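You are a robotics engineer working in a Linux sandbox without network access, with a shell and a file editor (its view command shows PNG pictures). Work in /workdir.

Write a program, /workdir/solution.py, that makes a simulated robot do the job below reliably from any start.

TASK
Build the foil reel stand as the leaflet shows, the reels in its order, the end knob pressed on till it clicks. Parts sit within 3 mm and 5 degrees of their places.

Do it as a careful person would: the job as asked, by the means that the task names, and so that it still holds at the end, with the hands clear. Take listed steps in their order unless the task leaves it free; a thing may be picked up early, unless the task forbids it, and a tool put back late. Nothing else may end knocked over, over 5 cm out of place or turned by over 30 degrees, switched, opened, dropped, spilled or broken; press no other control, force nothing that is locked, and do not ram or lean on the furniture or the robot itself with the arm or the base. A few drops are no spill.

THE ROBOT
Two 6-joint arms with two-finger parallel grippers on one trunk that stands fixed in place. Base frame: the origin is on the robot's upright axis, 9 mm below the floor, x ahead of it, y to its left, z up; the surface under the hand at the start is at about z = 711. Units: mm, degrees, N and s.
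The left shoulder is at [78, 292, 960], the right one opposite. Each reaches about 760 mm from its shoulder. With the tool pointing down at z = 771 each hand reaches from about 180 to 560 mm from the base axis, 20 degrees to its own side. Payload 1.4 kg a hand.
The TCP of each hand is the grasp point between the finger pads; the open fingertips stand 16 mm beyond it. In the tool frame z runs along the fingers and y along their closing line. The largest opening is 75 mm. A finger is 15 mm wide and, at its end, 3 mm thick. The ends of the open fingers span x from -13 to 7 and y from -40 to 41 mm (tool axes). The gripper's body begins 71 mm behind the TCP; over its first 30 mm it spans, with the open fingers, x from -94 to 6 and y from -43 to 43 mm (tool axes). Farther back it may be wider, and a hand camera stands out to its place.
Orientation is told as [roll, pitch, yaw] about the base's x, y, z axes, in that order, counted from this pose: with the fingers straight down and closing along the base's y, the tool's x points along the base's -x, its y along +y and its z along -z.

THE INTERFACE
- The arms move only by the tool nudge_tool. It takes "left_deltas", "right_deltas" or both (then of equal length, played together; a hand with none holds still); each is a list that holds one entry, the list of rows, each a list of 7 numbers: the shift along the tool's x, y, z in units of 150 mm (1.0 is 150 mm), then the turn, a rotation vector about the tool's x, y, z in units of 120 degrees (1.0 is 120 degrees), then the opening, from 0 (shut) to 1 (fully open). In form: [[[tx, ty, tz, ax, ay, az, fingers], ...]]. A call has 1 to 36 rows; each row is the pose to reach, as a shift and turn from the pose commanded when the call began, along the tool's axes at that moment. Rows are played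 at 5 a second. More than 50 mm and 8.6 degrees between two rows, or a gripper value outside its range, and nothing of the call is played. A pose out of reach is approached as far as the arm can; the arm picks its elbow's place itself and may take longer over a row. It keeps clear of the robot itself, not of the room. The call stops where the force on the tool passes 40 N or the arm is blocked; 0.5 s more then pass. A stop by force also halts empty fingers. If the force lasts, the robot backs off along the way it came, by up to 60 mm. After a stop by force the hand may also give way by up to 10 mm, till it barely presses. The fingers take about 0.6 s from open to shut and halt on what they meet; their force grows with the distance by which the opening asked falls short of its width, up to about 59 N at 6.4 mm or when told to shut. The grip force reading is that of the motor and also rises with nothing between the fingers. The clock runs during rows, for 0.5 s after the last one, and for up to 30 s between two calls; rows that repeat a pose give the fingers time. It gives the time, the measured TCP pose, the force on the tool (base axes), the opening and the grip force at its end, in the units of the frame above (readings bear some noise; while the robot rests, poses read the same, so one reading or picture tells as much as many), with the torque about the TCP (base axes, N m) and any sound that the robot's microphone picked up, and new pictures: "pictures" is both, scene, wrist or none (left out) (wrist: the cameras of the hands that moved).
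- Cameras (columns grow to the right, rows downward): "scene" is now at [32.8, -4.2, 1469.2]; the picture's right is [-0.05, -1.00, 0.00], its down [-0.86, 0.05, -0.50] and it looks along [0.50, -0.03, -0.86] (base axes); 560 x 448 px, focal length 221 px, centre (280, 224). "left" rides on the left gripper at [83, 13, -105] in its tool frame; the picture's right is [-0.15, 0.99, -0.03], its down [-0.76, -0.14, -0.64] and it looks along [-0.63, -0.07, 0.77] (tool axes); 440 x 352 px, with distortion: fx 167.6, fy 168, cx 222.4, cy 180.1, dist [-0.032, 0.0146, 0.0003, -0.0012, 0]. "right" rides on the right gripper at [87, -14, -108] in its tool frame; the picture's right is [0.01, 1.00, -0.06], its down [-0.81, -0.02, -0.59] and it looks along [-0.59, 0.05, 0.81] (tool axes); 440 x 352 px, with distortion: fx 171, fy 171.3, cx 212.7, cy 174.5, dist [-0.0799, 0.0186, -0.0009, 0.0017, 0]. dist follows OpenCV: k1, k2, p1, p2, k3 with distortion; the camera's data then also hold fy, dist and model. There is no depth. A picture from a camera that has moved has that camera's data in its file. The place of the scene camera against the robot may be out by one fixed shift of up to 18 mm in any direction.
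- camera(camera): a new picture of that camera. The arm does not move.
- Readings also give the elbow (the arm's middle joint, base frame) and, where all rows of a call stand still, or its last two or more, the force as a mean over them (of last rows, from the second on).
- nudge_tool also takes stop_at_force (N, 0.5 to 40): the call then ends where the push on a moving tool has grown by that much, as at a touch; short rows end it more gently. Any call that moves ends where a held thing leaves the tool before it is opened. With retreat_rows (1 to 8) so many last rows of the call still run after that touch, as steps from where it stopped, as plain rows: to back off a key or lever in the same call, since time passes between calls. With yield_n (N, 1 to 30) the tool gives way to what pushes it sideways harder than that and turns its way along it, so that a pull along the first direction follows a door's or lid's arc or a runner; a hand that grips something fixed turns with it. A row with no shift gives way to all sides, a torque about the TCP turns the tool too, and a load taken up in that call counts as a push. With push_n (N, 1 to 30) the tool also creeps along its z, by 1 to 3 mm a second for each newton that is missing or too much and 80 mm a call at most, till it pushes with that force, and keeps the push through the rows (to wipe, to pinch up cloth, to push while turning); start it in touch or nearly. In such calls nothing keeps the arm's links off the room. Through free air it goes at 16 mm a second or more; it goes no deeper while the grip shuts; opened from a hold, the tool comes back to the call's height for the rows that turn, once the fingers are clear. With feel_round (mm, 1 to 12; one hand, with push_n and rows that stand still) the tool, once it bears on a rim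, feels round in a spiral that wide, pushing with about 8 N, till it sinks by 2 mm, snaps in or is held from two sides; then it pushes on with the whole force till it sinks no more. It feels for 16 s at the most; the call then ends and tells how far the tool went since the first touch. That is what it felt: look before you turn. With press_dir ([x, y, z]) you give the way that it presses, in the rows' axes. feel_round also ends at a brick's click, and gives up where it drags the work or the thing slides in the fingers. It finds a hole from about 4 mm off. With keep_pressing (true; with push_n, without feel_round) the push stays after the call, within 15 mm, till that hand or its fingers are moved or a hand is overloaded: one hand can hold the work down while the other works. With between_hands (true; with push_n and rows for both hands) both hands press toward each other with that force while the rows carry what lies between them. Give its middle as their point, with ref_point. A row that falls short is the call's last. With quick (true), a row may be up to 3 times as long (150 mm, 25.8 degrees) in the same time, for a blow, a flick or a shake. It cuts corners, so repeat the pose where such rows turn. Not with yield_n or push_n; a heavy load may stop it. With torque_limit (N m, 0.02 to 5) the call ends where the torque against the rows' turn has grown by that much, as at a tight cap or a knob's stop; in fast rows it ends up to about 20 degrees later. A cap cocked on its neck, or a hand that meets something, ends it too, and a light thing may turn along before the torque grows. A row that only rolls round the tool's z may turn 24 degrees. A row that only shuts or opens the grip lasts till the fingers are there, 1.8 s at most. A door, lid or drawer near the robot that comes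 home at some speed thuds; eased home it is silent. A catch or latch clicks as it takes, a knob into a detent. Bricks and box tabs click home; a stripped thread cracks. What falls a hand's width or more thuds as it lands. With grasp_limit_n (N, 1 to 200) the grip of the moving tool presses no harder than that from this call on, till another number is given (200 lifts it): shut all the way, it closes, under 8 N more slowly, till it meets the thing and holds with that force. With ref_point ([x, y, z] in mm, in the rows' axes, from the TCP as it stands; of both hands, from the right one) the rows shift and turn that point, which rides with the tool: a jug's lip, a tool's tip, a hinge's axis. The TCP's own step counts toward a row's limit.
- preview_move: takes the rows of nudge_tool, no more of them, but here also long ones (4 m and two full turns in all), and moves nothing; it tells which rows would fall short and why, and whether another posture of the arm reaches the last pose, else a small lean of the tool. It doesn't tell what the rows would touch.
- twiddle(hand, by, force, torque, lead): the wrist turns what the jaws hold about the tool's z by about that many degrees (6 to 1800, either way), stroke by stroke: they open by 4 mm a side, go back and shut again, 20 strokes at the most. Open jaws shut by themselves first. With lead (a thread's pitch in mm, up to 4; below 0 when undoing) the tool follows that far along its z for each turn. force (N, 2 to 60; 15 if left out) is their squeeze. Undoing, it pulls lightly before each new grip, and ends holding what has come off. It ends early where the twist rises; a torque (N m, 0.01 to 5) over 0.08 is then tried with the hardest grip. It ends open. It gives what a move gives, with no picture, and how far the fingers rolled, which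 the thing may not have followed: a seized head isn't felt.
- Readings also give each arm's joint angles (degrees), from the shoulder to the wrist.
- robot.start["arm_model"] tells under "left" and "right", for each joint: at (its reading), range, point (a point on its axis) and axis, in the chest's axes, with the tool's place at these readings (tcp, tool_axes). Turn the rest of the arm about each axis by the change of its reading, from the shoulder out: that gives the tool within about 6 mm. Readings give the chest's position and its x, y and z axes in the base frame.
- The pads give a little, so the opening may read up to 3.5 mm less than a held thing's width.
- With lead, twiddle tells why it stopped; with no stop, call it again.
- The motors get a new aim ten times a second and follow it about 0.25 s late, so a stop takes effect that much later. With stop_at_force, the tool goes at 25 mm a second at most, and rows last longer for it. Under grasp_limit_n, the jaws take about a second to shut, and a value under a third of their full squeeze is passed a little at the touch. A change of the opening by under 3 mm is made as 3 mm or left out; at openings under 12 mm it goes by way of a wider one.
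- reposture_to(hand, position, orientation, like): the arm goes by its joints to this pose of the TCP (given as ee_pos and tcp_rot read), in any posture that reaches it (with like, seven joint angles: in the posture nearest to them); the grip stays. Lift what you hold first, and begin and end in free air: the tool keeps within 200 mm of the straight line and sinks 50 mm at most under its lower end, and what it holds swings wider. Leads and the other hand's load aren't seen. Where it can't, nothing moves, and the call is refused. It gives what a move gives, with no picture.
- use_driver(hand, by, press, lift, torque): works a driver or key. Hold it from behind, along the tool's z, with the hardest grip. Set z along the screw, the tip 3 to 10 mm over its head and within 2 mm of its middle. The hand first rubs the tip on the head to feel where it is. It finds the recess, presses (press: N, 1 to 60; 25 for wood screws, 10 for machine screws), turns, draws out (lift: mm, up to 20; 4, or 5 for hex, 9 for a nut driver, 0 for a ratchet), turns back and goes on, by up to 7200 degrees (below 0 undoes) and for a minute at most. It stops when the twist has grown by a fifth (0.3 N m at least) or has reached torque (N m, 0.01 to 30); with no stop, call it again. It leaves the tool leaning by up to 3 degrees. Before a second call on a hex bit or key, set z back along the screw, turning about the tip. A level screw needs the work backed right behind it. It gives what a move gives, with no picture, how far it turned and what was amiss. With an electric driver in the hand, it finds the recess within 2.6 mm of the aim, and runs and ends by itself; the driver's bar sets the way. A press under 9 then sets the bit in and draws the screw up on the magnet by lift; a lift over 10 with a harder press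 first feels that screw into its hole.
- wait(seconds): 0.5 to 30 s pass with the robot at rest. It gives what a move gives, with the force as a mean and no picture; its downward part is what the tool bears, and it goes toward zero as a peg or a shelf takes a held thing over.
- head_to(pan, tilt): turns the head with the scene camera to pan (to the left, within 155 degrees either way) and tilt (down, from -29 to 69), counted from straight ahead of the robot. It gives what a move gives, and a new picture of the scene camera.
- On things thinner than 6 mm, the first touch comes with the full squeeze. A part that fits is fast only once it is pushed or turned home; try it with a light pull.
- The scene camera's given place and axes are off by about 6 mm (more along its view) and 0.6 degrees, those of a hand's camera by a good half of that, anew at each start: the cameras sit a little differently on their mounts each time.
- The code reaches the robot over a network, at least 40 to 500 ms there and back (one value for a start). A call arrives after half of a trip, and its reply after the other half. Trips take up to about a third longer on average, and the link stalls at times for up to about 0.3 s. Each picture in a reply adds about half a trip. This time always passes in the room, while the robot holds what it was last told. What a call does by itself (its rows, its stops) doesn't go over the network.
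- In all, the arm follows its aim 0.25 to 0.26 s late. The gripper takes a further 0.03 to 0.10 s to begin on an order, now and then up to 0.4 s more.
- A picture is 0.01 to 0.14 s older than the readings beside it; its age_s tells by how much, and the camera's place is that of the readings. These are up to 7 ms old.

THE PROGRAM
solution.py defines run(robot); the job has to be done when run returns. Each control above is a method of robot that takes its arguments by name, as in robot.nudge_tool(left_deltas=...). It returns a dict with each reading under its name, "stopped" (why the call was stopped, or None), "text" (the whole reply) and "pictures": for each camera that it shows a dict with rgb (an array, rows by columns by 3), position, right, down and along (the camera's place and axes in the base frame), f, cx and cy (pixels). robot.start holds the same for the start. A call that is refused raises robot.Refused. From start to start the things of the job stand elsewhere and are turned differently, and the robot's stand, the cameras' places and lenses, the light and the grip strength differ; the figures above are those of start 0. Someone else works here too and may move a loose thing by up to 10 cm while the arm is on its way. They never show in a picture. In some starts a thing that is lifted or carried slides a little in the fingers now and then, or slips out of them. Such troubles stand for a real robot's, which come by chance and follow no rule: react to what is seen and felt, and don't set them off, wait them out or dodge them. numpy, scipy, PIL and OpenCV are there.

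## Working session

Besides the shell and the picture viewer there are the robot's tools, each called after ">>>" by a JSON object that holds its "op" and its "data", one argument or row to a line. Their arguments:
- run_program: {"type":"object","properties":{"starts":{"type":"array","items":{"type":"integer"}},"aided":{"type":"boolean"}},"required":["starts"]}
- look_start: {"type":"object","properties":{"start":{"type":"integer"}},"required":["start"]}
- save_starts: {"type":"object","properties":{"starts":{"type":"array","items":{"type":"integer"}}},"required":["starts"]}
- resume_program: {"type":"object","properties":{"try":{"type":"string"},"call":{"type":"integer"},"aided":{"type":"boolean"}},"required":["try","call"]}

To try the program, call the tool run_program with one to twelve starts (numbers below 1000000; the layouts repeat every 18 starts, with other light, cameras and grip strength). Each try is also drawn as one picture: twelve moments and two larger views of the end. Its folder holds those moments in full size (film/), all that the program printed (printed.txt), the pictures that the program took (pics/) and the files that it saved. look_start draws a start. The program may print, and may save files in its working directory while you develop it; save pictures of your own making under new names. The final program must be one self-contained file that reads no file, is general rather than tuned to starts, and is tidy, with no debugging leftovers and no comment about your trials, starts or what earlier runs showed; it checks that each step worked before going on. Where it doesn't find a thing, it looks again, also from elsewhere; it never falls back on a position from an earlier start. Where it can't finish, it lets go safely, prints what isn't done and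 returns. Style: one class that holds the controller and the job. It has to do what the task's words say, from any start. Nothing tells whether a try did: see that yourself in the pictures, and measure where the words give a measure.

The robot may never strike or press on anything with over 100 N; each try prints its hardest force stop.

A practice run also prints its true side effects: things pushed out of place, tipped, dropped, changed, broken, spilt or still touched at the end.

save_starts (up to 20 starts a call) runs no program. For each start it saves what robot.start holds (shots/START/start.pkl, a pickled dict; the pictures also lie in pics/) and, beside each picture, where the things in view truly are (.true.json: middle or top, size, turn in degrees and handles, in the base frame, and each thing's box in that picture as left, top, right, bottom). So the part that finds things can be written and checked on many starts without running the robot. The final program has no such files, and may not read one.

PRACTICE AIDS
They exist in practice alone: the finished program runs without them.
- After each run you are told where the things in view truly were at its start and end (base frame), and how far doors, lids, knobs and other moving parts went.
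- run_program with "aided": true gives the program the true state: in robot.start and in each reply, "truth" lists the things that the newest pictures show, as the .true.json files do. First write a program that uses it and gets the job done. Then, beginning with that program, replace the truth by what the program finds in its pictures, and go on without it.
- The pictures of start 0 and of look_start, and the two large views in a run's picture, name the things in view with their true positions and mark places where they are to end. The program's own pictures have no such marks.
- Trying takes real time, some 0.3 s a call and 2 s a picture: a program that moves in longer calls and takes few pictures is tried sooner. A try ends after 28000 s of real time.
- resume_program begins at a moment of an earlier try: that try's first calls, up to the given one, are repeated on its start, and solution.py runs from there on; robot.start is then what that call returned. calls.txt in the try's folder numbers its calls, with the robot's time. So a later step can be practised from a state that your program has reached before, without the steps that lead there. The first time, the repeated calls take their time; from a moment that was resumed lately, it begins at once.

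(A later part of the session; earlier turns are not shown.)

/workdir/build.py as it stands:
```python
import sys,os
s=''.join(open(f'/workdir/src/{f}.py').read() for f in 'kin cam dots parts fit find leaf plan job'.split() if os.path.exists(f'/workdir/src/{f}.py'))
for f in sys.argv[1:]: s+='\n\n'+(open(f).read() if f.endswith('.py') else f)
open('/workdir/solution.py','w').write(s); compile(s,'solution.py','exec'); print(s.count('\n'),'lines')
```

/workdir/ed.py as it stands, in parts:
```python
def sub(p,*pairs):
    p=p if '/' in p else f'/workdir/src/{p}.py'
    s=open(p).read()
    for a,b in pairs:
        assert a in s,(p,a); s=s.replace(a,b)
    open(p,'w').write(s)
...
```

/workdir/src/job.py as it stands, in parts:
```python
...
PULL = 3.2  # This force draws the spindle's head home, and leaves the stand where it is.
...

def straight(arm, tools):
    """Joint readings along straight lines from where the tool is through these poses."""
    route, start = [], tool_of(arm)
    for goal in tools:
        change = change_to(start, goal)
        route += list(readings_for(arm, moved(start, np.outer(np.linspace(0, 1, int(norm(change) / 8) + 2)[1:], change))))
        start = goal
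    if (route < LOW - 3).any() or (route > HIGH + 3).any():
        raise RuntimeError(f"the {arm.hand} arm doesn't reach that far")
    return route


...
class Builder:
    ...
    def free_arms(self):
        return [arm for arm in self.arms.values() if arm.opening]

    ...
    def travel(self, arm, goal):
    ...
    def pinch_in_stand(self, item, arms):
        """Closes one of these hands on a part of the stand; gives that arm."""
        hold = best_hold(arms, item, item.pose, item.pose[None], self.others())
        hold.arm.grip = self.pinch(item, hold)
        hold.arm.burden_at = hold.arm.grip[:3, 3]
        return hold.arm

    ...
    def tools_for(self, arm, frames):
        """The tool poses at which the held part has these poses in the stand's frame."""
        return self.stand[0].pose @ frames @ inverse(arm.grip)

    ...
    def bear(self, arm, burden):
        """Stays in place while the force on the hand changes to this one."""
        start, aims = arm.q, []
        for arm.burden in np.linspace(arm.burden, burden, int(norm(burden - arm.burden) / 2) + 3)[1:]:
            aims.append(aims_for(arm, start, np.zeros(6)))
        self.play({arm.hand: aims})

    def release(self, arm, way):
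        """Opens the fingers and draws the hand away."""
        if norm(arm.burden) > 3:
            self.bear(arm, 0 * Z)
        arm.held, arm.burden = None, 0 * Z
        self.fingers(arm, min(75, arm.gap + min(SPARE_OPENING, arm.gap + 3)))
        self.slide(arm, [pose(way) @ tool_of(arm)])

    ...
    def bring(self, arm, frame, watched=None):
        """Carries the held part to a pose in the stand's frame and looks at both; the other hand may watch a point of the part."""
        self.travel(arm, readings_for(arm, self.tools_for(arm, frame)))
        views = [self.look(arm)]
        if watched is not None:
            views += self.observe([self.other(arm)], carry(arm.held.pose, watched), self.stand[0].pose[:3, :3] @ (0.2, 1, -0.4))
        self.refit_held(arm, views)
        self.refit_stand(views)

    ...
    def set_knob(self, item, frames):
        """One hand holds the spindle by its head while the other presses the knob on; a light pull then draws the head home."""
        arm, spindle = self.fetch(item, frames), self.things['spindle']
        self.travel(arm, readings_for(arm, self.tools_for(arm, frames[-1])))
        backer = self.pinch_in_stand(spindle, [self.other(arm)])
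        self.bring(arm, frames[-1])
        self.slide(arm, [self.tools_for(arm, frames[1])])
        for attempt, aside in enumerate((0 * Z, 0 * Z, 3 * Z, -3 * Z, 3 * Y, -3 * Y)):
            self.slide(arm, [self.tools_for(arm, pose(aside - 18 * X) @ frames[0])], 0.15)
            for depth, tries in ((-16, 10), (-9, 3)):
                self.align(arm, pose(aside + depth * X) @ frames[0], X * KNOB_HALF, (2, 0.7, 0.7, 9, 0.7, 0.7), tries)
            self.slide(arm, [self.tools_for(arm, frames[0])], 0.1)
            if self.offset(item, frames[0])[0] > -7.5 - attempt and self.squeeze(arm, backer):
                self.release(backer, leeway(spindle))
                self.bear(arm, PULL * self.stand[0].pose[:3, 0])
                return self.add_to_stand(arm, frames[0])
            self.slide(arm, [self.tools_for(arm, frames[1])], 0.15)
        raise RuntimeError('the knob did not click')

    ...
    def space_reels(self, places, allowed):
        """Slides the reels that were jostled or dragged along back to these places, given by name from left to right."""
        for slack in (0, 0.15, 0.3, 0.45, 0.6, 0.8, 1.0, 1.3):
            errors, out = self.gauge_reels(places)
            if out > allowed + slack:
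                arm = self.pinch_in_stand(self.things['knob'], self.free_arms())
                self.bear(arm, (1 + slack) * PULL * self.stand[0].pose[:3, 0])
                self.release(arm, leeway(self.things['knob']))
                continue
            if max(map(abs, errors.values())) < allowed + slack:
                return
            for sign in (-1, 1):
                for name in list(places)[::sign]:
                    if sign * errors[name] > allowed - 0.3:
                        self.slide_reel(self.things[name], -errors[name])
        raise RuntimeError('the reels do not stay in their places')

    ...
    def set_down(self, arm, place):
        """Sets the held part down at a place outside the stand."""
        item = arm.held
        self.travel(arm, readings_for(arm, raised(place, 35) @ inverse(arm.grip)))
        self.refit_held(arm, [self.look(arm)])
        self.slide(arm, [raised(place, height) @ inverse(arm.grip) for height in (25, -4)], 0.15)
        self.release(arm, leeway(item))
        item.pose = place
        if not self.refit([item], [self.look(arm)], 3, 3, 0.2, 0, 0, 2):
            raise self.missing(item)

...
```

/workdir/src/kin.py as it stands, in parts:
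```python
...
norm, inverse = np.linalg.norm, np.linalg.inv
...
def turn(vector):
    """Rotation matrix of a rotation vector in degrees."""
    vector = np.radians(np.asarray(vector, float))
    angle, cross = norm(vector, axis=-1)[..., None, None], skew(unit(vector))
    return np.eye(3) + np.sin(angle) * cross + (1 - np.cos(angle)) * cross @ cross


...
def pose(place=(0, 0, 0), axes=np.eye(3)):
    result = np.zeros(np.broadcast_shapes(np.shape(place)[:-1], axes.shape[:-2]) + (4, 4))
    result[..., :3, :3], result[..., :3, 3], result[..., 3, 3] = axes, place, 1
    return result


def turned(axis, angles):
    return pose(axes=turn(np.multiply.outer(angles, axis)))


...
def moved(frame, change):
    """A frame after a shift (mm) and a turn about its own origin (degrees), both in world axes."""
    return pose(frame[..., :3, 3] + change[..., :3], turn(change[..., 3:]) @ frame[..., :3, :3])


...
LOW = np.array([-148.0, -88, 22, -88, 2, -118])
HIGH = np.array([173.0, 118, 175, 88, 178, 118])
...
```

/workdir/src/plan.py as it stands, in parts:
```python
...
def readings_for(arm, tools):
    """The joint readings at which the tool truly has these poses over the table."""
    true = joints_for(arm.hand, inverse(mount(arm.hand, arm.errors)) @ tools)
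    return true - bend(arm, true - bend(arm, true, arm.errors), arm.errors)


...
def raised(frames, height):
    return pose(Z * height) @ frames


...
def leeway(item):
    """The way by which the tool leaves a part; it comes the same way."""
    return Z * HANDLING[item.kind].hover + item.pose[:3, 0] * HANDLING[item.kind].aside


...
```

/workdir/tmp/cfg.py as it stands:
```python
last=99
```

```bash
cd /workdir && cat src/plan.py; cat src/kin.py
```

```text
# Planning. Hands, arms and what they carry count as balls: x, y, z and radius.
# For each kind of part: the grip's force, its weight (N), how high above it and how far along it the hand comes and goes,
# and how far it is drawn straight out of its seat.
HANDLING = {'base': (200, 2.8, 55, 0, 25), 'cheek': (200, 0.5, 68, 0, 35), 'spindle': (200, 1.2, 45, 12, 30), 'knob': (200, 0.1, 45, -12, 25),
            'bar': (40, 0.5, 45, 0, 35), **dict.fromkeys(REELS, (15, 0.6, 70, 0, 30))}
HANDLING = {kind: SimpleNamespace(**dict(zip(('force', 'weight', 'hover', 'aside', 'lift'), row))) for kind, row in HANDLING.items()}
SPARE_OPENING = 15.0
BRACE_WAY = np.array([-20, -15, 50])
AXIS_Z = BASE_TOP + HOLE_Z - HOLE_R + SHAFT_R
TROUGH_Z = RAIL_TOP + np.sqrt(REEL_R ** 2 - RAIL_IN ** 2)
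REEL_PITCH = 32.0
HEAD_X = POCKET_X + CHEEK_A


def hand_balls(gap):
    balls = [(-44, 0, z, 33) for z in (-115, -140, -165)] + [(88, 0, -112, 28), (45, 0, -125, 20), (10, 0, -130, 20)]
    balls += list(product((-82, -63, -44, -25, -6), (-31, -10, 10, 31), [-83], [13])) + list(product(range(-84, 8, 15), range(-30, 31, 15), [-71], [8]))
    for z in (14.5, 9, 3, -4, -12, -21, -31, -42, -58):
        near, far, radius = (np.interp(-z, (-16, 13, 40, 55), column) for column in ((7, 8, 10, 12), (-8, -26, -49, -92), (1.6, 3.2, 7.5, 11.5)))
        along = np.linspace(far + radius, near - radius, int((near - far) / max(4, 1.6 * radius)))
        balls += list(product(along, (-gap / 2 - radius, gap / 2 + radius), [z], [radius]))
    return np.array(balls, float)


def part_balls(item, spacing=9):
    """Small balls that cover a part's outline, in its own frame."""
    points = np.vstack([edge_points(thing(item.kind, pose(), item.scale), eye, spacing)[0] for eye in (1000 * Y, 1000 * Z)])
    points = points[np.unique(np.round(2 * points / spacing), axis=0, return_index=True)[1]]
    return np.c_[points, np.zeros(len(points))]


def carry_balls(frames, balls):
    centres = carry(frames, balls[..., :3])
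    return np.concatenate([centres, np.broadcast_to(balls[..., 3:], centres.shape[:-1] + (1,))], -1)


def arm_balls(arm, q):
    """The balls of an arm, its hand and what that holds, at a stack of joint readings."""
    points, _, tools = chain(arm.hand, q + bend(arm, q, arm.errors))
    shares = np.linspace(0, 1, 6)[:, None]
    links = np.concatenate([points[:, k, None] * (1 - shares) + points[:, k + 1, None] * shares for k in (1, 2, 3)], 1)[:, 2:]
    foot = mount(arm.hand, arm.errors)
    balls = [np.dstack([carry(foot, links), np.full(links.shape[:2], 42)]), carry_balls(foot @ tools, hand_balls(max(arm.gap, arm.opening)))]
    if arm.held:
        balls.append(carry_balls(foot @ tools @ arm.grip, part_balls(arm.held)))
    return np.concatenate(balls, 1)


def clearance(balls, items, table=True):
    """For each set of balls, its distance to the table and these things, up to 40 mm."""
    flat = balls.reshape(-1, 4)
    least = np.minimum(flat[:, 2] - flat[:, 3], 40) if table else np.full(len(flat), 40.0)
    for item in items:
        local = carry(inverse(placed(item)), flat[:, :3])
        corners = np.vstack([body.corners for body in item.shape])
        near = np.nonzero(np.maximum(corners.min(0) - local, local - corners.max(0)).max(1) * item.scale - flat[:, 3] < least)[0]
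        for body in item.shape:
            if not body.painted:
                apart = (local[near] @ body.planes[:, :3].T + body.planes[:, 3]).max(1) * item.scale - flat[near, 3]
                least[near] = np.minimum(least[near], apart)
    return least.reshape(balls.shape[:-1]).min(-1)


def balls_apart(balls, others):
    """For each set of balls, its distance to one other set."""
    distance, nearest = cKDTree(others[:, :3]).query(balls[..., :3], k=4)
    return (distance - others[nearest, 3] - balls[..., 3:]).min((-1, -2))


def tool_of(arm):
    return true_poses(arm, arm.errors)[0]


def hand_of(arm):
    return SimpleNamespace(kind='hand', pose=tool_of(arm), scale=1.0, shape=hand_shape(arm.gap))


def limbs_of(arm):
    points = carry(mount(arm.hand, arm.errors), chain(arm.hand, arm.q + bend(arm, arm.q, arm.errors))[0])
    tool = tool_of(arm)
    links = [(points[k], points[k + 1], 48) for k in (1, 2, 3)] + [(carry(tool, (0, 0, -125)), carry(tool, (80, 0, -115)), 26)]
    shape = [rod('hand', start - radius * unit(end - start), end + radius * unit(end - start), radius) for start, end, radius in links]
    return SimpleNamespace(kind='hand', pose=pose(), scale=1.0, shape=shape)


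def readings_for(arm, tools):
    """The joint readings at which the tool truly has these poses over the table."""
    true = joints_for(arm.hand, inverse(mount(arm.hand, arm.errors)) @ tools)
    return true - bend(arm, true - bend(arm, true, arm.errors), arm.errors)


def strain(arm, tools):
    """A cost that grows as the joints near their limits."""
    q = joints_for(arm.hand, inverse(mount(arm.hand, arm.errors)) @ tools) - arm.errors[:6]
    margin = np.minimum(q - LOW, HIGH - q) - 5
    return np.where(margin.min(-1) > 0, 2 * np.exp(-np.abs(margin) / 10).sum(-1) + stretch(q) / 25, np.inf)


def crowding(room, least=-0.5):
    """A cost that grows as the clearance shrinks."""
    return np.where(room > least, 2 * np.exp(-np.abs(room - least) / 2.5), np.inf)


def raised(frames, height):
    return pose(Z * height) @ frames


def lowered(item, frame):
    """A part's pose after it has sunk from this one onto the table."""
    return raised(frame, -carry(frame, item.shape[0].corners * item.scale)[:, 2].min())


def leeway(item):
    """The way by which the tool leaves a part; it comes the same way."""
    return Z * HANDLING[item.kind].hover + item.pose[:3, 0] * HANDLING[item.kind].aside


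def toppled(item):
    return item.kind != 'bar' and item.pose[2, 2] < 0.9 or item.kind == 'knob' and item.pose[2, 3] < KNOB_R + 1


def likenesses(item):
    """The turns that leave a part looking the same, with a cost for each."""
    rolls = [0] if item.kind not in ROUND else range(0, 360, 30) if toppled(item) else (0, -12, 12, -24, 24, -36, 36)
    pairs = np.array(list(product(rolls, [0] if item.kind in ('base', 'knob', 'spindle') else [0, 180])))
    return turned(X, pairs[:, 0]) @ turned(Z, pairs[:, 1]), (pairs[:, 0] / 30) ** 2 * (not toppled(item))


def grasps(item):
    """The ways to hold a part: the tool's poses in its frame, the widths that are gripped, and their costs."""
    rows = [((x, 0, 10), 0, pitch, 2 * REEL_R, (pitch / 40 + 0.2) ** 2) for x, pitch in zip((5, 3.5, 2.5, 1.5, 0.5, 0.5, 3), range(20, -41, -10))]
    if item.kind == 'base':
        wall = BASE_A - POCKET_X - POCKET_A
        rows = [((x, 0, BASE_TOP + 18.5), yaw, pitch, 2 * RAIL_OUT, abs(pitch + 15) / 100 + abs(x) / 20)
                for x, yaw, pitch in product((0, -20, 20), (0, 180), (15, 0, -15, -30))]
        rows += [((s * (BASE_A - wall / 2), 0, BASE_TOP + 3), yaw, pitch, wall, 1.5) for s, yaw, pitch in product((-1, 1), (-90, 90), (-10, -25, -40))]
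    if item.kind == 'bar':
        rows = [((x, 0, z), 0, pitch, 2 * BAR_B, abs(pitch + 15) / 100 + abs(x) / 30 + (z - 11.5) ** 2 / 9)
                for x, z, pitch in product((0, -25, 25, -50, 50), (11.5, 13.5, 15.5), (25, 10, 0, -15, -30, -42, -52))]
    if item.kind == 'cheek':
        rows = [((0, y, z), 90, pitch, 2 * CHEEK_A, abs(pitch + 15) / 100 + (z - 48) / 20)
                for (y, z), pitch in product(((0, 48), (-11, 52), (0, 60), (-11, 65)), (25, 10, -5, -15, -26, -35, -42, -50))]
    if item.kind == 'spindle':
        rows = [((18.5, 0, 5), 180, pitch, 2 * HEAD_R, (pitch + 70) / 50) for pitch in (-38, -45)]
        rows += [((16.5, 0, 5), 0, pitch, 2 * HEAD_R, (32 - pitch) / 50) for pitch in (12, 22, 32)]
    if item.kind == 'knob':
        rows = [((-7, 0, 12.6), 0, pitch, 2 * KNOB_R, (pitch + 45) / 50) for pitch in (-30, -38, -45)]
    if toppled(item) and item.kind == 'cheek':
        rows += [((-11.5, 0, z), 0, pitch, 2 * CHEEK_B, (70 - z) / 50) for z, pitch in product((70, 55, 30), (-55, -62, -70, -90, -110))]
        rows += [((0, -16, z), 90, pitch, 2 * CHEEK_A, (90 - z) / 50) for z, pitch in product((62, 40, 18), (-52, -62, -75, -95, -115, -135))]
    if toppled(item) and item.kind in REELS:
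        rows += [(turn(Y * pitch) @ Z * 10 - X * x, 0, pitch, 2 * REEL_R, 0.5) for x, pitch in product((9, 4), (-45, -52, -70, -90, -110))]
    if toppled(item) and item.kind == 'knob':
        rows += [(turn(Z * yaw) @ (turn(Y * pitch) @ Z * 11 - X * 3), yaw, pitch, 2 * KNOB_R, 2)
                 for yaw, pitch in product((0, 180), (0, -25, -50, -70, -90, -110))]
        rows += [((0, 0, 9), yaw, pitch, 2 * KNOB_HALF, 2) for yaw, pitch in product((-90, 90), (0, -15))]
    return SimpleNamespace(tools=np.array([pose(np.multiply(at, item.scale), tool_axes(0, pitch, yaw)) for at, yaw, pitch, _, _ in rows]),
                           widths=np.array([row[3] * item.scale for row in rows]), costs=np.array([row[4] for row in rows]))


def pinched(grip, planned):
    """A part's pose in the tool's frame once the pads have squared it as in the planned grip."""
    return moved(pose(), change_to(pose(), grip @ inverse(planned)) * [1, 0, 1, 0, 1, 0]) @ planned


def viewpoints(arm, target, sight, span):
    """Postures, with their costs, in which the hand's camera has a point in plain view, and a span runs across its picture."""
    rows = np.array(list(product((-35, 0, 35), (-65, -50, -30, -10, 10), range(-150, 151, 25), (170, 210, 260))))
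    axes = turn(np.outer(rows[:, 2], Z)) @ turn(np.outer(rows[:, 1], Y)) @ turn(np.outer(rows[:, 0], X)) @ DOWN
    lines = axes @ unit(np.array([-0.35, 0, 0.94]))
    tools = pose(target - rows[:, 3:] * lines - axes @ arm.eye[:3, 3], axes)
    costs = strain(arm, tools) + 12 * (1 - lines @ sight) + rows[:, 3] / 80 + (4 * np.cross(lines, axes[:, :, 1]) @ span / rows[:, 3]) ** 2
    return zip(costs[costs < 12], readings_for(arm, tools[costs < 12]))


def seats(order, scale):
    """For each step, the part's name and its poses in the stand's frame: seated, and two on its way in."""
    steps = [(f'cheek {k}', s * POCKET_X, BASE_TOP, 20 * Z, 45 * Z) for k, s in ((1, 1), (2, -1))]
    steps += [(order[k], x, TROUGH_Z, aside * X + 4 * Z, aside * X + 105 * Z) for k, x, aside in ((0, -50.3, 8), (3, 50.3, -8), (2, 20, -9), (1, -15, 0))]
    steps += [('spindle', HEAD_X, AXIS_Z, 100 * X, (SHAFT + 20) * X), ('knob', HEAD_X - SHAFT + 3, AXIS_Z, -30 * X, 35 * (Z - X)),
              ('bar', 0, BASE_TOP + CHEEK_TOP + BAR_C, 22 * Z, 40 * Z)]
    return [(name, pose(scale * (np.array([x, 0, z]) + [0 * Z, near, far]))) for name, x, z, near, far in steps]


def grasp_balls(width):
    return np.vstack([hand_balls(width + SPARE_OPENING), hand_balls(width + 3)])


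def hold_costs(arm, item, frames, obstacles):
    """For each of a part's likenesses and each grasp, the cost of holding it at all these frames."""
    (turns, costs), holds = likenesses(item), grasps(item)
    tools = frames[:, None, None] @ turns[:, None] @ holds.tools
    costs = costs[:, None] + holds.costs / 2 + (strain(arm, tools).max(0) if arm else 0)
    within = np.isfinite(costs)
    if within.any():
        balls = carry_balls(tools[:, within], np.array([grasp_balls(width) for width in holds.widths])[np.nonzero(within)[1]])
        costs[within] += crowding(clearance(balls, [other for other in obstacles if other is not item]).min(0))
        costs[within] += crowding(clearance(balls, [other for other in obstacles if other.kind in ('trunk', 'leaflet')], False).min(0), 12)
        # A cheek is as wide as a reel, so fingers that reach over it would pinch both.
        cheeks = [other for other in obstacles if other.kind == 'cheek' and item.kind in REELS]
        costs[within] -= 0.3 * np.minimum(0, clearance(carry_balls(tools[0, within], hand_balls(20)), cheeks, False))
    return costs


def approach(item, frame):
    """A part's poses that stand for the hand's way to it."""
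    return np.array([frame, raised(frame, HANDLING[item.kind].hover)])


def best_hold(arms, item, start, frames, obstacles):
    """The best way to take a part at its start and bring it to these frames: cost, arm, grasp, and the part's likeness at both ends."""
    turns, holds, options = likenesses(item)[0], grasps(item), []
    for arm in arms:
        picks, places = hold_costs(arm, item, approach(item, start), obstacles), hold_costs(arm, item, frames, obstacles)
        costs = picks.min(0) + places.min(0)
        g = costs.argmin()
        options.append(SimpleNamespace(cost=costs[g], arm=arm, grasp=holds.tools[g], width=holds.widths[g],
                                       first=turns[picks[:, g].argmin()], last=turns[places[:, g].argmin()]))
    return min(options, key=lambda option: option.cost)


def bracing(arm, base, obstacles):
    """The cost and the tool's pose for shut fingertips that stand on the base's left end."""
    rows = np.array(list(product((-32, -42), (-20, 0, 20), (-10, -25, -35, -45), range(-30, 121, 30))))
    tools = base.pose @ np.array([pose(base.scale * np.array([-97, y, BASE_TOP]), tool_axes(*angles)) for y, *angles in rows]) @ pose((-6, 0, -16))
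    way = np.array([tools, pose(base.pose[:3, :3] @ BRACE_WAY) @ tools])
    room = clearance(carry_balls(way, hand_balls(0)), [item for item in obstacles if item is not base]).min(0)
    costs = strain(arm, way).max(0) + crowding(room / 2, 2) + np.abs(rows[:, :3]) @ (0.02, 0.02, 0.01)
    return costs.min(), tools[costs.argmin()]


def free_places(item, rest, obstacles, depth, yaws):
    """Poses on the table at which a thing has room, and their costs."""
    rows = np.array(list(product(range(240, 680, 20), range(-440, 441, 20), [0], yaws)))
    places = pose(rows[:, :3]) @ turned(Z, rows[:, 3]) @ rest
    outline = carry_balls(places, part_balls(item, 25))
    inside = sample(depth, (outline[..., 1::-1] - GRID[0, 0, ::-1]) / CELL).min(1)
    costs = crowding(np.minimum(clearance(outline, [other for other in obstacles if other is not item], False), inside) / 3, 2.5)
    return places[np.isfinite(costs)], costs[np.isfinite(costs)]


def move_costs(arms, item, frames, places, obstacles):
    """For each place, about what it costs to bring a thing between it and these frames in one grip."""
    holds, least = likenesses(item)[0][:, None] @ grasps(item).tools, np.full(len(places), np.inf)
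    for arm in arms:
        ends = hold_costs(arm, item, frames, obstacles).min(0)
        for g in np.argsort(ends)[:min(16, np.isfinite(ends).sum())]:
            tools = places[:, None] @ holds[:, g]
            least = np.minimum(least, ends[g] + np.maximum(strain(arm, tools), strain(arm, raised(tools, 55))).min(1))
    return least


def fit_for(item, arms):
    """Those of these arms that may put a part into the stand."""
    return [arm for arm in arms if arm.hand == {'spindle': 'right', 'knob': 'left'}.get(item.kind, arm.hand)]


def staging_place(arms, item, frames, obstacles, depth):
    """The cost and the best place at which to set a thing down and take it anew on its way to these frames."""
    fitters, resting = fit_for(item, arms), thing(item.kind, at_rest(item.kind, item.scale, abs(item.pose[2, 0]) < 0.85), item.scale)
    places, costs = free_places(item, resting.pose, obstacles, depth, range(0, 360, 30))
    obstacles = [other for other in obstacles if other is not item]
    rough = costs + move_costs(arms, item, approach(item, item.pose), places, obstacles) + move_costs(fitters, resting, frames, places, obstacles)
    options = [(np.inf, None)]
    for k in np.argsort(rough)[:min(150, np.isfinite(rough).sum())]:
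        legs = (arms, item, item.pose, approach(item, places[k])), (fitters, resting, places[k], frames)
        options.append((costs[k] + sum(best_hold(*leg, obstacles).cost for leg in legs), places[k]))
        if np.isfinite([cost for cost, _ in options]).sum() > 10:
            break
    return min(options, key=lambda option: option[0])


def open_place(arms, item, obstacles, depth):
    """The place with the most room around it to which a part can be brought as it lies, or None."""
    obstacles = [other for other in obstacles if other is not item]
    places, costs = free_places(item, lowered(item, pose(axes=item.pose[:3, :3])), obstacles, depth, range(0, 360, 30))
    costs += move_costs(arms, item, approach(item, item.pose), places, obstacles) + norm(places[:, :2, 3] - (420, 0), axis=1) / 150
    costs -= clearance(carry_balls(places, np.array([[0, 0, 0, 80]])), obstacles, False) / 20
    best = places[np.argsort(costs)[:20]]
    return next((place for place in best if best_hold(arms, item, item.pose, approach(item, place), obstacles).cost < np.inf), None)


def choose_site(arms, things, steps, depth):
    """The cost and the base's pose at which all these steps are easiest."""
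    base = things['base']
    sites, totals = free_places(base, pose(), things.values(), depth, range(-130, -49, 10))
    totals = np.r_[0, totals + 1 + np.minimum(move_costs(arms.values(), base, approach(base, base.pose), sites, things.values()), 3)]
    sites = np.concatenate([base.pose[None], sites])
    built, waiting, choices = [thing('base', pose(), base.scale)], [item for item in things.values() if item is not base], []
    for name, frames in steps:
        item = things.get(name) or thing(name, None, base.scale)
        waiting, turns, holds = [other for other in waiting if other is not item], likenesses(item)[0], grasps(item)
        tools = frames[::2, None, None] @ turns[:, None] @ holds.tools
        own, options, fitters = hold_costs(None, item, frames, built), [], fit_for(item, arms.values())
        takings = [hold_costs(arm, item, approach(item, item.pose), waiting) for arm in fitters if name != 'bar']
        direct = any(np.isfinite(own + picks.min(0)).any() for picks in takings)
        for arm, picks in zip(fitters, takings if direct else [np.zeros(own.shape)] * 2):
            for k, g in np.argwhere(np.isfinite(own + picks.min(0))):
                costs = np.full(len(sites), np.inf)
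                costs[np.isfinite(totals)] = strain(arm, sites[np.isfinite(totals), None] @ tools[:, k, g]).max(1)
                pick = item.pose @ turns[picks[:, g].argmin()] @ holds.tools[g] if direct else raised(pose(), 1000)
                options.append((own[k, g] + picks[:, g].min() + costs, tools[:, k, g], pick, holds.widths[g]))
        costs = np.array([option[0] for option in options] or [np.full(len(sites), np.inf)])
        totals = totals + costs.min(0)
        choices.append((options, costs, list(built), waiting))
        built.append(thing(item.kind, frames[0], base.scale))
    best, site = np.inf, None
    for index in np.argsort(totals)[:300]:
        total = totals[index]
        for options, costs, built, waiting in choices:
            if total < best:
                _, tools, pick, width = options[costs[:, index].argmin()]
                total += crowding(min(clearance(carry_balls(sites[index] @ tools, grasp_balls(width)), waiting, False).min(),
                                      clearance(carry_balls(inverse(sites[index]) @ pick, grasp_balls(width)), built, False)) / 2, 3)
        if total < best:
            best, site = total, sites[index]
    return best, site
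from contextlib import suppress
from itertools import permutations, product
from types import SimpleNamespace

import cv2
import numpy as np
from scipy.spatial import ConvexHull, cKDTree
from scipy.spatial.transform import Rotation

SIDE = {'left': 1.0, 'right': -1.0}
X, Y, Z = np.eye(3)
DOWN = np.diag([-1.0, 1.0, -1.0])
norm, inverse = np.linalg.norm, np.linalg.inv


# Geometry. Poses are 4 x 4 matrices; most of these functions also take stacks of their arguments.
def unit(v):
    return v / np.maximum(norm(v, axis=-1, keepdims=True), 1e-12)


def skew(v):
    result = np.zeros(v.shape + (3,))
    result[..., 2, 1], result[..., 0, 2], result[..., 1, 0] = v[..., 0], v[..., 1], v[..., 2]
    return result - np.swapaxes(result, -1, -2)


def turn(vector):
    """Rotation matrix of a rotation vector in degrees."""
    vector = np.radians(np.asarray(vector, float))
    angle, cross = norm(vector, axis=-1)[..., None, None], skew(unit(vector))
    return np.eye(3) + np.sin(angle) * cross + (1 - np.cos(angle)) * cross @ cross


def turn_of(matrix):
    """Rotation vector, in degrees, of a rotation matrix or a pose."""
    return Rotation.from_matrix(matrix[..., :3, :3]).as_rotvec(degrees=True)


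def pose(place=(0, 0, 0), axes=np.eye(3)):
    result = np.zeros(np.broadcast_shapes(np.shape(place)[:-1], axes.shape[:-2]) + (4, 4))
    result[..., :3, :3], result[..., :3, 3], result[..., 3, 3] = axes, place, 1
    return result


def turned(axis, angles):
    return pose(axes=turn(np.multiply.outer(angles, axis)))


def carry(frame, points):
    points = np.asarray(points, float)
    place = frame[..., :3, 3]
    return points @ np.swapaxes(frame[..., :3, :3], -1, -2) + (place if points.ndim == 1 else place[..., None, :])


def moved(frame, change):
    """A frame after a shift (mm) and a turn about its own origin (degrees), both in world axes."""
    return pose(frame[..., :3, 3] + change[..., :3], turn(change[..., 3:]) @ frame[..., :3, :3])


def change_to(frame, goal):
    return np.concatenate([goal[..., :3, 3] - frame[..., :3, 3], turn_of(goal @ inverse(frame))], -1)


def lever(arm):
    """Carries a shift and turn over to a point that lies this far off."""
    result = np.eye(6)
    result[:3, 3:] = -np.radians(skew(np.asarray(arm, float)))
    return result


def tool_axes(roll, pitch, yaw):
    return turn(Z * yaw) @ turn(Y * pitch) @ turn(X * roll) @ DOWN


# The arm: six joints, the fixed third reading left out.
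SHOULDER_Z = 960.0
WRIST_TO_TCP = np.array([44.0, 0.0, 166.3])
LOW = np.array([-148.0, -88, 22, -88, 2, -118])
HIGH = np.array([173.0, 118, 175, 88, 178, 118])


def chain(hand, q):
    """Joint points, joint axes and the tool's pose at the joint angles q."""
    side = SIDE[hand]
    axes = np.array([-side * Z, Y, Y, Y, side * X, side * Z])
    links = ([20.0, 0, 0], [0, 0, 264.0], [245.0, 0, 60], [0, 0, -74.0], [0.0, 0, 0], DOWN @ WRIST_TO_TCP)
    turns = turn((q - np.array([0, 0, 90, 90, 90, 0]))[..., None] * axes)
    place, rot = np.zeros(q.shape[:-1] + (3,)) + [60, 300 * side, SHOULDER_Z], np.eye(3)
    points, directions = [], []
    for k, link in enumerate(links):
        rot = rot @ turns[..., k, :, :]
        points.append(place)
        directions.append(rot @ axes[k])
        place = place + rot @ link
    return np.stack(points, -2), np.stack(directions, -2), pose(place, rot @ DOWN)


def forward(hand, q):
    return chain(hand, q)[2]


def jacobian(hand, q):
    """Shift of the TCP (mm) and turn of the tool (degrees) for each degree of each joint."""
    points, axes, tool = chain(hand, q)
    return np.vstack([np.radians(np.cross(axes, tool[:3, 3] - points)).T, axes.T])


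def joints_for(hand, tool):
    """Joint angles that give this tool pose; where the arm is too short, the elbow's is out of its range."""
    side = SIDE[hand]
    x, y, z = np.moveaxis(carry(tool, -WRIST_TO_TCP) - [60.0, 300 * side, SHOULDER_Z], -1, 0)
    azimuth, m = np.arctan2(y, x), tool[..., :3, :3] * np.diag(DOWN)
    cos, sin = np.cos(azimuth)[..., None], np.sin(azimuth)[..., None]
    ahead, aside = cos * m[..., 0, :] + sin * m[..., 1, :], cos * m[..., 1, :] - sin * m[..., 0, :]
    pitch, lean = np.arctan2(ahead[..., 2], m[..., 2, 2]), -np.arcsin(np.clip(aside[..., 2], -1, 1))
    out, up = np.hypot(x, y) - 20 + 74 * np.sin(pitch), z + 74 * np.cos(pitch)
    span, upper, fore = np.hypot(out, up), 264.0, np.hypot(245, 60)
    shoulder = np.arctan2(out, up) - np.arccos(np.clip((span ** 2 + upper ** 2 - fore ** 2) / (2 * span * upper), -1, 1))
    elbow = np.arccos(np.clip((span ** 2 - upper ** 2 - fore ** 2) / (2 * upper * fore), -1, 1)) + np.arctan2(60, 245)
    return np.degrees(np.stack([-side * azimuth, shoulder, elbow, pitch + np.pi - shoulder - elbow, np.pi / 2 + side * lean,
                                side * np.arctan2(aside[..., 0], aside[..., 1])], -1))
```

```bash
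cd /workdir && cat go.sh; cat sm; cat lg; cat tmp/dev.py | head -150; grep -n "Trouble\|CK\|Not done" runs/054_start162/printed.txt | head -60
```

```text
#!/bin/bash
# go.sh LAST [batch [codefile]]  (checkpoint is chosen by the joints)
cd /workdir; echo "last=$1" > tmp/cfg.py; [ -n "$2" ] && echo "ck='/workdir/runs/$2*/ck_*.pkl'" >> tmp/cfg.py; [ -n "$3" ] && echo "code=open('/workdir/$3').read()" >> tmp/cfg.py; python3 build.py tmp/dev.py; python3 -m pyflakes solution.py 2>/dev/null | head
#!/bin/bash
# summary of a batch
cd /workdir; for d in runs/$1_*; do echo "$d: $(grep '== CK' $d/log.txt | grep -v recover | awk '{printf "%s%s ",substr($4,1,2),$3}')"; grep -E "PRINT|SLID|EXC|found|!!|fit.*None${2:+|$2}" $d/log.txt | grep -v "heard: snap\|fit dark.*None\|fit spindle 0.[0-9]*/[0-9] " | sed 's/  */ /g; s/-0\. /0 /g; s/\. / /g; s/\[ /[/' | tr -d "'" | cut -c1-170 | head -${3:-9}; done
#!/bin/bash
cd /workdir; d=$(ls -d runs/*${1:+_start$1} | sort | tail -1); echo $d; tail -n ${2:-200} $d/log.txt | sed 's/  */ /g; s/-0\. /0 /g; s/\. / /g; s/\[ /[/'
import pickle, os, sys, traceback, functools, time as _time
np.set_printoptions(precision=1,suppress=True,linewidth=200)
REC=[]; TRUTH={}; LOG=open('log.txt','w'); DEPTH=[0]
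def log(*a): print(' '*DEPTH[0],*a,file=LOG,flush=True)
class Count:
    def __init__(s,r,n): s.r=r; s.n=n; s.start=r.start; s.Refused=r.Refused
    def __getattr__(s,k):
        def f(**o):
            s.n+=1; r=getattr(s.r,k)(**o)
            odd=[l for l in r['text'].split('\n') if l and not l.startswith(('time','stops so far','stopped in','taken','left_','right_','left joints','right joints','chest','head','pics','pict'))]
            if odd or r.get('stopped'): log('!!',s.n,k,r.get('stopped'),odd)
            if k=='camera' and r.get('truth'): TRUTH[s.n]=r['truth']
            return r
        return f
def overlay(v,items,sc=2):
    im=cv2.resize(np.clip(v.rgb,0,255).astype(np.uint8),None,fx=sc,fy=sc,interpolation=cv2.INTER_CUBIC); eye=v.pose[:3,3]
    for it in items:
        P,_=edge_points(it,eye,max(1,2*norm(it.pose[:3,3]-eye)/v.focal[0])); d,_,_=cast(items+v.hands,eye,unit(P-eye))
        p=project(v,P[d>norm(P-eye,axis=1)-2]); p=p[in_picture(v,p)]
        for x,y in ((p+.5)*sc).astype(int): im[y,x]=(0,255,255)
    return im[::-1,::-1,::-1] if v.state else im[...,::-1]
_ro=read_order
def read_order(*a):
    r=_ro(*a); log('order',r); return r
FITS=[]; LAST=[None]; _ft=fit_things
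def fit_things(*a):
    r=_ft(*a); FITS.append('%.2f/%d'%(r.share,r.count)); return r
_print=print
def print(*a,**k):
    if 'file' not in k: log('PRINT',*a,[(f.name,f.lineno) for f in traceback.extract_tb(sys.exc_info()[2])][-3:])
    else: _print(*a,**k)
def dump(v,T): pickle.dump((SimpleNamespace(**{k:(x.astype(np.uint8) if k=='rgb' else x) for k,x in vars(v).items() if k not in('even','opponent','likeness')}),T),open(f'v{v.n}.pkl','wb'))
class Dev(Builder):
    def checkpoint(s,name,**more):
        d={k:v for k,v in vars(s).items() if k not in('robot','reply')}; d['calls']=s.robot.n; d.update(more)
        pickle.dump(d,open(f'ck_{s.robot.n}.pkl','wb')); log('== CK',s.robot.n,name,'t',s.reply['time'] if hasattr(s,'reply') else '')
    def hand_view(s,arm):
        c=true_poses(arm,arm.errors)[1]; v=super().hand_view(arm); v.surprise=change_to(c,v.pose); return v
    def look(s,arm):
        v=super().look(arm); v.n=s.robot.n
        if s.lost: dump(v,s.things)
        if not v.match or norm(v.surprise[:3])>2.5: log(v.n,'look',arm.hand,len(v.spots),v.match and v.surprise)
        return v
    def refit(s,items,views,*d,**k):
        p0=items[0].pose; FITS.clear(); f=super().refit(items,views,*d,**k)
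        log(s.robot.n,'fit',items[0].kind,*FITS,np.kron(np.eye(2),(k.get('axes') if k.get('axes') is not None else items[0].pose)[:3,:3].T)@change_to(p0,items[0].pose) if f else None)
        for v in views:
            if hasattr(v,'n'): dump(v,s.things)
        return f
    def overview(s):
        v=super().overview(); v.n=s.robot.n; dump(v,s.things); return v
    def settle(s,arm,goal,*a,**k):
        n=s.robot.n; e0=change_to(tool_of(arm),goal); r=super().settle(arm,goal,*a,**k); log(s.robot.n,'settle',e0,s.robot.n-n,'->%.1f'%r); return r
    def slide(s,arm,tools,*a,**k):
        r=super().slide(arm,tools,*a,**k); e=change_to(tools[-1],tool_of(arm))
        if norm(e)>3: log(s.robot.n,'slide',np.kron(np.eye(2),s.stand[0].pose[:3,:3].T)@e)
        return r
    def fingers(s,arm,o,*a,**k):
        t=tool_of(arm); r=super().fingers(arm,o,*a,**k); log(s.robot.n,'fingers',arm.hand,o,arm.gap,s.reply[arm.hand+'_gripper_force'],change_to(t,tool_of(arm))[:3]); return r
    def offset(s,item,f):
        r=super().offset(item,f); log(s.robot.n,'offset',item.kind,r.reshape(-1,6)[0]); return r
    def read(s,r):
        super().read(r); REC.append({h:(np.array(a.aim),a.q,a.sure,r[h+'_force'],r[h+'_ft_torque'],a.held and a.held.kind) for h,a in s.arms.items()}|{'n':s.robot.n})
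    def do_step(s,name,frames):
        k=[n for n,_ in s.steps].index(name)+1
        if k<len(s.stand): return True
        s.checkpoint(name)
        if k>CFG['last']: raise StopAsyncIteration
        return super().do_step(name,frames)
    def prepare(s):
        if not s.steps: super().prepare(); log(s.order,round(s.scale,3)); s.checkpoint('base')
        if CFG['code']: c=CFG['code']; CFG['code']=None; exec(c,dict(globals(),b=s))
    def set_base(s):
        if not s.sited: super().set_base()
    def recover(s):
        log(s.robot.n,'recover'); s.checkpoint('recover'); return super().recover()
    def refit_held(s,arm,views):
        p=arm.held.pose; super().refit_held(arm,views); c=change_to(p,arm.held.pose)
        if norm(c)>3.5: log(s.robot.n,'SLID',arm.held.kind,c)
    def bear(s,arm,f):
        t=tool_of(arm); f0=arm.burden; super().bear(arm,f); R=s.stand[0].pose[:3,:3]; log(s.robot.n,'bear',arm.hand,f0@R,f@R,change_to(t,tool_of(arm))[:3]@R)
    def gauge_reels(s,p):
        r=super().gauge_reels(p); log(s.robot.n,'gauge',np.array(list(r[0].values())),round(r[1],1) or ''); return r
    def find_again(s,item):
        p=item.pose
        try: super().find_again(item)
        finally:
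            c=carry(placed(item),{'cheek':40*Z,'spindle':-78*X,'base':15*Z}.get(item.kind,0*Z)); T=[t for t in (TRUTH[max(TRUTH)] if TRUTH else []) if item.kind in t['name']]
            log(s.robot.n,'found',item.kind,c,'tilt %.0f'%np.degrees(np.arccos(item.pose[2,2])),[(t['centre'],t['tilt']) for t in sorted(T,key=lambda t:norm(t['centre'][:2]-c[:2]))[:1]])
    def glide(s,routes,pace=0.85):
        arm=s.arms[list(routes)[0]]; name=[k for k,t in s.things.items() if t is arm.held]
        if name and name[0] in DROPS and pace==0.6:
            DROPS.remove(name[0]); r=routes[arm.hand]; super().glide({arm.hand:r[:max(1,int(len(r)*RNG[0].uniform(0,.8)))]},pace)
            log(s.robot.n,'PRINT drop',name[0],arm.held.pose[:3,3]); s.fingers(arm,min(75,arm.gap+10)); s.fingers(arm,0)
        return super().glide(routes,pace)
DROPS=[]; RNG=[]
CFG={'drops':[],'ck':None,'last':99,'code':None}
def run(robot):
    exec(open('/workdir/tmp/cfg.py').read(),CFG)
    RNG.append(np.random.default_rng(int(robot.start['pictures']['scene']['rgb'].sum()) if 'scene' in robot.start['pictures'] else 0)); DROPS.extend(RNG[0].choice(c) for c in CFG['drops'])
    try:
        if CFG['ck'] and '*' in CFG['ck']:
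            import glob
            def far(p):
                A=pickle.load(open(p,'rb'))['arms']; return sum(norm(A[h].q-read_joints(h,robot.start)) for h in SIDE)
            CFG['ck']=min(glob.glob(CFG['ck']),key=far); log(CFG['ck'])
        if CFG['ck']:
            b=Dev.__new__(Dev); vars(b).update(pickle.load(open(CFG['ck'],'rb'))); b.robot=Count(robot,b.calls); b.reply=robot.start
            for t in b.things.values(): t.shape=shape_of(t.kind)
            b.steps=seats(b.order,b.scale)
            if b.lost: b.persist(b.recover)
        else: b=Dev(Count(robot,0))
        b.run()
    except StopAsyncIteration: pass
    except Exception:
        log('EXC',[(f.name,f.lineno) for f in traceback.extract_tb(sys.exc_info()[2])][-4:],repr(sys.exc_info()[1]))
    if robot.start.get('truth'): b.robot.camera(camera='scene')
    pickle.dump(REC,open('rec.pkl','wb')); pickle.dump(TRUTH,open('truth.pkl','wb'))
```

```bash
cd /workdir && ./lg 162 70 | cut -c1-190
```

```text
runs/054_start162
 73 slide [2.6 3.5 8.9 1.3 -0.9 -0.1]
 73 offset cheek [0.8 1.1 -1.2 1.3 -0.9 -0.1]
 74 slide [0.3 2.1 -5.7 0.5 -0.2 0 ]
 76 look left 89 [-5.1 3.1 -0.8 0 0.4 0.2]
 76 fit cheek 0.95/79 [-0.2 0.2 0.3 -0.2 -1.1 0.1]
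 76 fit base 0.99/309 [-0.2 0.3 0.2 0 0 0 ]
 PRINT Trouble: the left arm doesn't reach that far [('slide', 2094), ('slide', 1444), ('straight', 1293)]
 76 recover
 == CK 76 recover t 200.6
 78 look left 126 [4.8 -3 0.6 -0.1 -0.3 -0.2]
 78 fit cheek 0.95/76 [0 -0.1 -0.4 0.1 0.9 -0.1]
 78 fit base 0.99/336 [0.3 -0.5 -0.1 0 0 0.1]
 80 settle [-0.4 0.1 2.2 -0.3 0 0.1] 1 ->1.0
 81 slide [2.4 2.2 1.5 0.8 -0.5 -0.2]
 81 offset cheek [0.2 -1 -8.5 0.8 -0.5 -0.2]
 PRINT Trouble: the left arm doesn't reach that far [('slide', 2094), ('slide', 1444), ('straight', 1293)]
 81 recover
 == CK 81 recover t 213.4
 83 fit cheek 0.96/78 [0.1 0 0 0 0.1 -0.1]
 83 fit base 0.97/361 [-0.2 -0.1 0 0 0 -0.2]
 85 settle [-0.7 -1.3 -0.3 0.1 0.1 -0.3] 1 ->0.8
 86 slide [1.6 2.4 1.3 0.7 -0.4 -0.1]
 86 offset cheek [-0.7 -0.7 -8.8 0.7 -0.4 -0.1]
 PRINT Trouble: the left arm doesn't reach that far [('slide', 2094), ('slide', 1444), ('straight', 1293)]
 86 recover
 == CK 86 recover t 225.0
 88 fit cheek 0.96/79 [0 0 -0.1 0 0 0 ]
 88 fit base 0.96/362 [-0.5 -0.3 -0.1 0 0 -0.1]
 89 slide [-2.4 0.6 -2.6 -0.2 0.2 0.3]
 91 settle [-1.4 -2 2.6 -0.3 -0.1 -0.3] 2 ->0.3
 92 slide [1.9 2.6 1.8 0.9 -0.4 0.1]
 92 offset cheek [-0.5 -0.3 -8.3 0.9 -0.4 0.1]
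 PRINT Trouble: the left arm doesn't reach that far [('slide', 2094), ('slide', 1444), ('straight', 1293)]
 92 recover
 == CK 92 recover t 237.8
 94 fit cheek 0.99/78 [0 0 0 0 0.1 0 ]
 94 fit base 0.99/343 [-0.3 -0.1 0.1 0 0 0 ]
 95 slide [-0.4 -0.9 -5.2 -0.2 0.1 0.1]
 97 settle [0.7 -0.8 5.2 -0.2 -0.2 -0.1] 2 ->1.0
 98 slide [2.1 2.5 1.9 1.1 -0.6 0.1]
 98 offset cheek [0 -0.1 -8.2 1.1 -0.6 0.1]
 PRINT Trouble: the left arm doesn't reach that far [('slide', 2094), ('slide', 1444), ('straight', 1293)]
 100 look left 83 [-4.7 2.3 -0.9 0.1 0.5 0.2]
 100 fit cheek 0.92/81 [0.4 0.2 -0.9 -0.1 0.3 0 ]
 101 slide [0.3 -1.9 20.1 0.3 -0.1 0.3]
 102 fingers left 29.7 29.8 0.0 [2.5 -0.5 -1.5]
 PRINT Trouble: the left arm doesn't reach that far [('slide', 2094), ('slide', 1444), ('straight', 1293)]
 102 recover
 == CK 102 recover t 259.1
 PRINT Trouble: the left arm has no clear way [('recover', 1981), ('park', 1449), ('travel', 1437)]
 102 recover
 == CK 102 recover t 259.1
 PRINT Trouble: the left arm has no clear way [('recover', 1981), ('park', 1449), ('travel', 1437)]
 102 recover
 == CK 102 recover t 259.1
 PRINT Trouble: the left arm has no clear way [('recover', 1981), ('park', 1449), ('travel', 1437)]
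 102 recover
 == CK 102 recover t 259.1
 PRINT Trouble: the left arm has no clear way [('recover', 1981), ('park', 1449), ('travel', 1437)]
 102 recover
 == CK 102 recover t 259.1
 PRINT Trouble: the left arm has no clear way [('recover', 1981), ('park', 1449), ('travel', 1437)]
 102 recover
 == CK 102 recover t 259.1
 PRINT Trouble: the left arm has no clear way [('recover', 1981), ('park', 1449), ('travel', 1437)]
 102 recover
 == CK 102 recover t 259.1
 PRINT Trouble: the left arm has no clear way [('recover', 1981), ('park', 1449), ('travel', 1437)]
 PRINT Not done Not fitted: cheek 1, cheek 2, copper, dark, red, silver, spindle, knob, bar []
 PRINT Not done: the hands couldn't be taken clear []
```

```bash
cd /workdir && cat ed.py && cat > tmp/e90.py <<'EOF'
from ed import *
sub('job',
("""        route += list(readings_for(arm, moved(start, np.outer(np.linspace(0, 1, int(norm(change) / 8) + 2)[1:], change))))
        start = goal
    if (route < LOW - 3).any() or (route > HIGH + 3).any():
        raise RuntimeError(f"the {arm.hand} arm doesn't reach that far")
    return route
""","""        route += [reaching(arm, moved(start, share * change)) for share in np.linspace(0, 1, int(norm(change) / 8) + 2)[1:]]
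        start = goal
    return route
"""),
("""def straight(arm, tools):
""",'''def reaching(arm, tool):
    """The joint readings for a tool pose; beyond the joints' limits the tool leans, about what it holds, as little as it takes."""
    pivot, compass = pose(arm.grip[:3, 3] if arm.held else 0 * Z), turned(Z, np.arange(0, 360, 30))[:, :3, 0]
    for lean in range(25):
        q = readings_for(arm, tool @ pivot @ pose(axes=turn(lean * compass)) @ inverse(pivot))
        margin = np.minimum(q - LOW, HIGH - q).min(1)
        if margin.max() > 0:
            return q[margin.argmax()]
    raise RuntimeError(f"the {arm.hand} arm doesn't reach that far")


def straight(arm, tools):
'''),
("self.travel(arm, readings_for(arm, self.tools_for(arm, frame)))","self.travel(arm, reaching(arm, self.tools_for(arm, frame)))"),
("self.travel(arm, readings_for(arm, self.tools_for(arm, frames[-1])))","self.travel(arm, reaching(arm, self.tools_for(arm, frames[-1])))"),
("self.travel(arm, readings_for(arm, raised(place, 35) @ inverse(arm.grip)))","self.travel(arm, reaching(arm, raised(place, 35) @ inverse(arm.grip)))"),
("""                arm = self.pinch_in_stand(self.things['knob'], self.free_arms())
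                self.bear(arm, (1 + slack) * PULL * self.stand[0].pose[:3, 0])
                self.release(arm, leeway(self.things['knob']))
""","""                arm = self.pinch_in_stand(self.things['spindle'], self.free_arms())
                self.bear(arm, min(1 + 4 * slack, 3.5) * PULL * self.stand[0].pose[:3, 0])
                self.release(arm, leeway(self.things['spindle']))
"""))
EOF
PYTHONPATH=. python3 tmp/e90.py; ./go.sh 2 054; grep -n "CK" runs/054_start162/log.txt | head -5; grep -n "CK\|gauge\|bear" runs/054_start173/log.txt | tail -32
```

```text
def sub(p,*pairs):
    p=p if '/' in p else f'/workdir/src/{p}.py'
    s=open(p).read()
    for a,b in pairs:
        assert a in s,(p,a); s=s.replace(a,b)
    open(p,'w').write(s)
def swap(p,start,end,new):
    p=p if '/' in p else f'/workdir/src/{p}.py'
    s=open(p).read(); i=s.index(start); j=s.index(end,i+1) if end else len(s)
    open(p,'w').write(s[:i]+new+s[j:])
2166 lines
5: == CK 26 base t 82.0
14: == CK 40 cheek 1 t 111.5
28: == CK 56 recover t 157.2
36: == CK 60 recover t 167.6
45: == CK 66 recover t 180.6
241: 267 bear left [ 3.2 -0.  -0. ] [0. 0. 0.] [0.2 0.  0.1]
246: 271 gauge [-2.7 -4.5 -5.8 -7.3] 3.0
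250: 276 bear left [0. 0. 0.] [ 3.7 -0.   0. ] [-0.6  0.   0.1]
251: 277 bear left [ 3.7 -0.   0. ] [0. 0. 0.] [ 0.4  0.  -0. ]
256: 281 gauge [-2.7 -4.5 -5.8 -7.1] 2.8
260: 287 bear left [0. 0. 0.] [ 4.2 -0.   0. ] [-0.7 -0.1  0. ]
261: 288 bear left [ 4.2 -0.   0. ] [0. 0. 0.] [ 0.7 -0.  -0.1]
266: 292 gauge [-2.7 -4.5 -5.8 -7.3] 2.8
270: 299 bear left [0. 0. 0.] [ 4.6 -0.   0. ] [-0.5  0.1 -0.2]
271: 300 bear left [ 4.6 -0.   0. ] [0. 0. 0.] [ 0.6 -0.1  0. ]
276: 304 gauge [-2.7 -4.5 -6.  -7.3] 2.8
280: 310 bear left [0. 0. 0.] [ 5.1 -0.   0. ] [-0.6 -0.1 -0.3]
281: 311 bear left [ 5.1 -0.   0. ] [0. 0. 0.] [ 0.5  0.3 -0.1]
286: 315 gauge [-2.7 -4.5 -6.  -7.6] 2.7
290: 320 bear left [0. 0. 0.] [ 5.8 -0.   0. ] [-0.9  0.1 -0.2]
291: 321 bear left [ 5.8 -0.   0. ] [0. 0. 0.] [ 0.2 -0.2  0. ]
296: 325 gauge [-2.7 -4.8 -6.  -7.6] 2.5
300: 332 bear left [0. 0. 0.] [ 6.4 -0.   0. ] [-0.4  0.1 -0.1]
301: 333 bear left [ 6.4 -0.   0. ] [0. 0. 0.] [ 0.3 -0.1  0.2]
306: 337 gauge [-3.  -4.8 -6.3 -7.8] 2.3
330: == CK 390 recover t 872.8
334: 393 gauge [1.5 0.5 0.7 0.2] 3.1
338: 399 bear left [0. 0. 0.] [ 3.2 -0.   0. ] [-0.5  0.  -0. ]
339: 400 bear left [ 3.2 -0.   0. ] [0. 0. 0.] [0.2 0.  0.2]
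344: 404 gauge [ 1.3  1.   0.5 -0.8] 3.2
348: 410 bear left [0. 0. 0.] [ 3.7 -0.   0. ] [ 0.  -0.  -0.4]
349: 411 bear left [ 3.7 -0.   0. ] [0. 0. 0.] [ 0.1 -0.   0.3]
354: 415 gauge [ 1.3  0.8  0.7 -0.8] 3.1
358: 423 bear left [0. 0. 0.] [ 4.2 -0.   0. ] [-2.9  0.3 -0.2]
359: 424 bear left [ 4.2 -0.   0. ] [0. 0. 0.] [0.5 0.1 0.3]
364: 428 gauge [-0.2 -1.2 -1.3 -1.5] 1.5
379: == CK 444 recover t 990.0
```

>>> {"op": "resume_program", "data": {
  "try": "054_start162",
  "call": 56,
  "aided": true
}}

```text
start 162: the program ran to its end; ended at 226 s after 35 calls; force stops 0; side effects: the hand isn't clear of reel cheek; picture: runs/055_start162/film.png
truly, at the start (base frame, mm): reel stand base middle [538.0, -98.0, 726.0], turned -148.0 degrees; stand cheek middle [590.0, 173.0, 770.0], turned -101.0 degrees; stand cheek middle [577.0, 105.0, 770.0], turned -101.0 degrees; copper foil reel middle [421.0, 119.0, 745.0], turned -68.0 degrees; silver foil reel middle [446.0, 241.0, 745.0], turned 78.0 degrees; red foil reel middle [409.0, 58.0, 745.0], turned -70.0 degrees; dark foil reel middle [434.0, 180.0, 745.0], turned -70.0 degrees; steel spindle middle [314.0, -265.0, 731.0], turned 171.0 degrees; top bar middle [514.0, -317.0, 720.0], turned -2.0 degrees; blue end knob middle [354.0, -65.0, 728.0], turned 79.0 degrees
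truly, at the end (base frame, mm): reel stand base middle [487.0, -41.0, 726.0], turned -111.0 degrees; stand cheek middle [512.0, 26.0, 770.0], turned -110.0 degrees; stand cheek middle [462.0, -109.0, 770.0], turned -111.0 degrees; copper foil reel middle [421.0, 119.0, 745.0], turned -68.0 degrees; silver foil reel middle [446.0, 241.0, 745.0], turned 78.0 degrees; red foil reel middle [409.0, 58.0, 745.0], turned -70.0 degrees; dark foil reel middle [434.0, 180.0, 745.0], turned -70.0 degrees; steel spindle middle [314.0, -265.0, 731.0], turned 171.0 degrees; top bar middle [514.0, -317.0, 720.0], turned -2.0 degrees; blue end knob middle [354.0, -65.0, 728.0], turned 79.0 degrees; leaflet middle [787.0, -88.0, 833.0], turned -112.0 degrees
```

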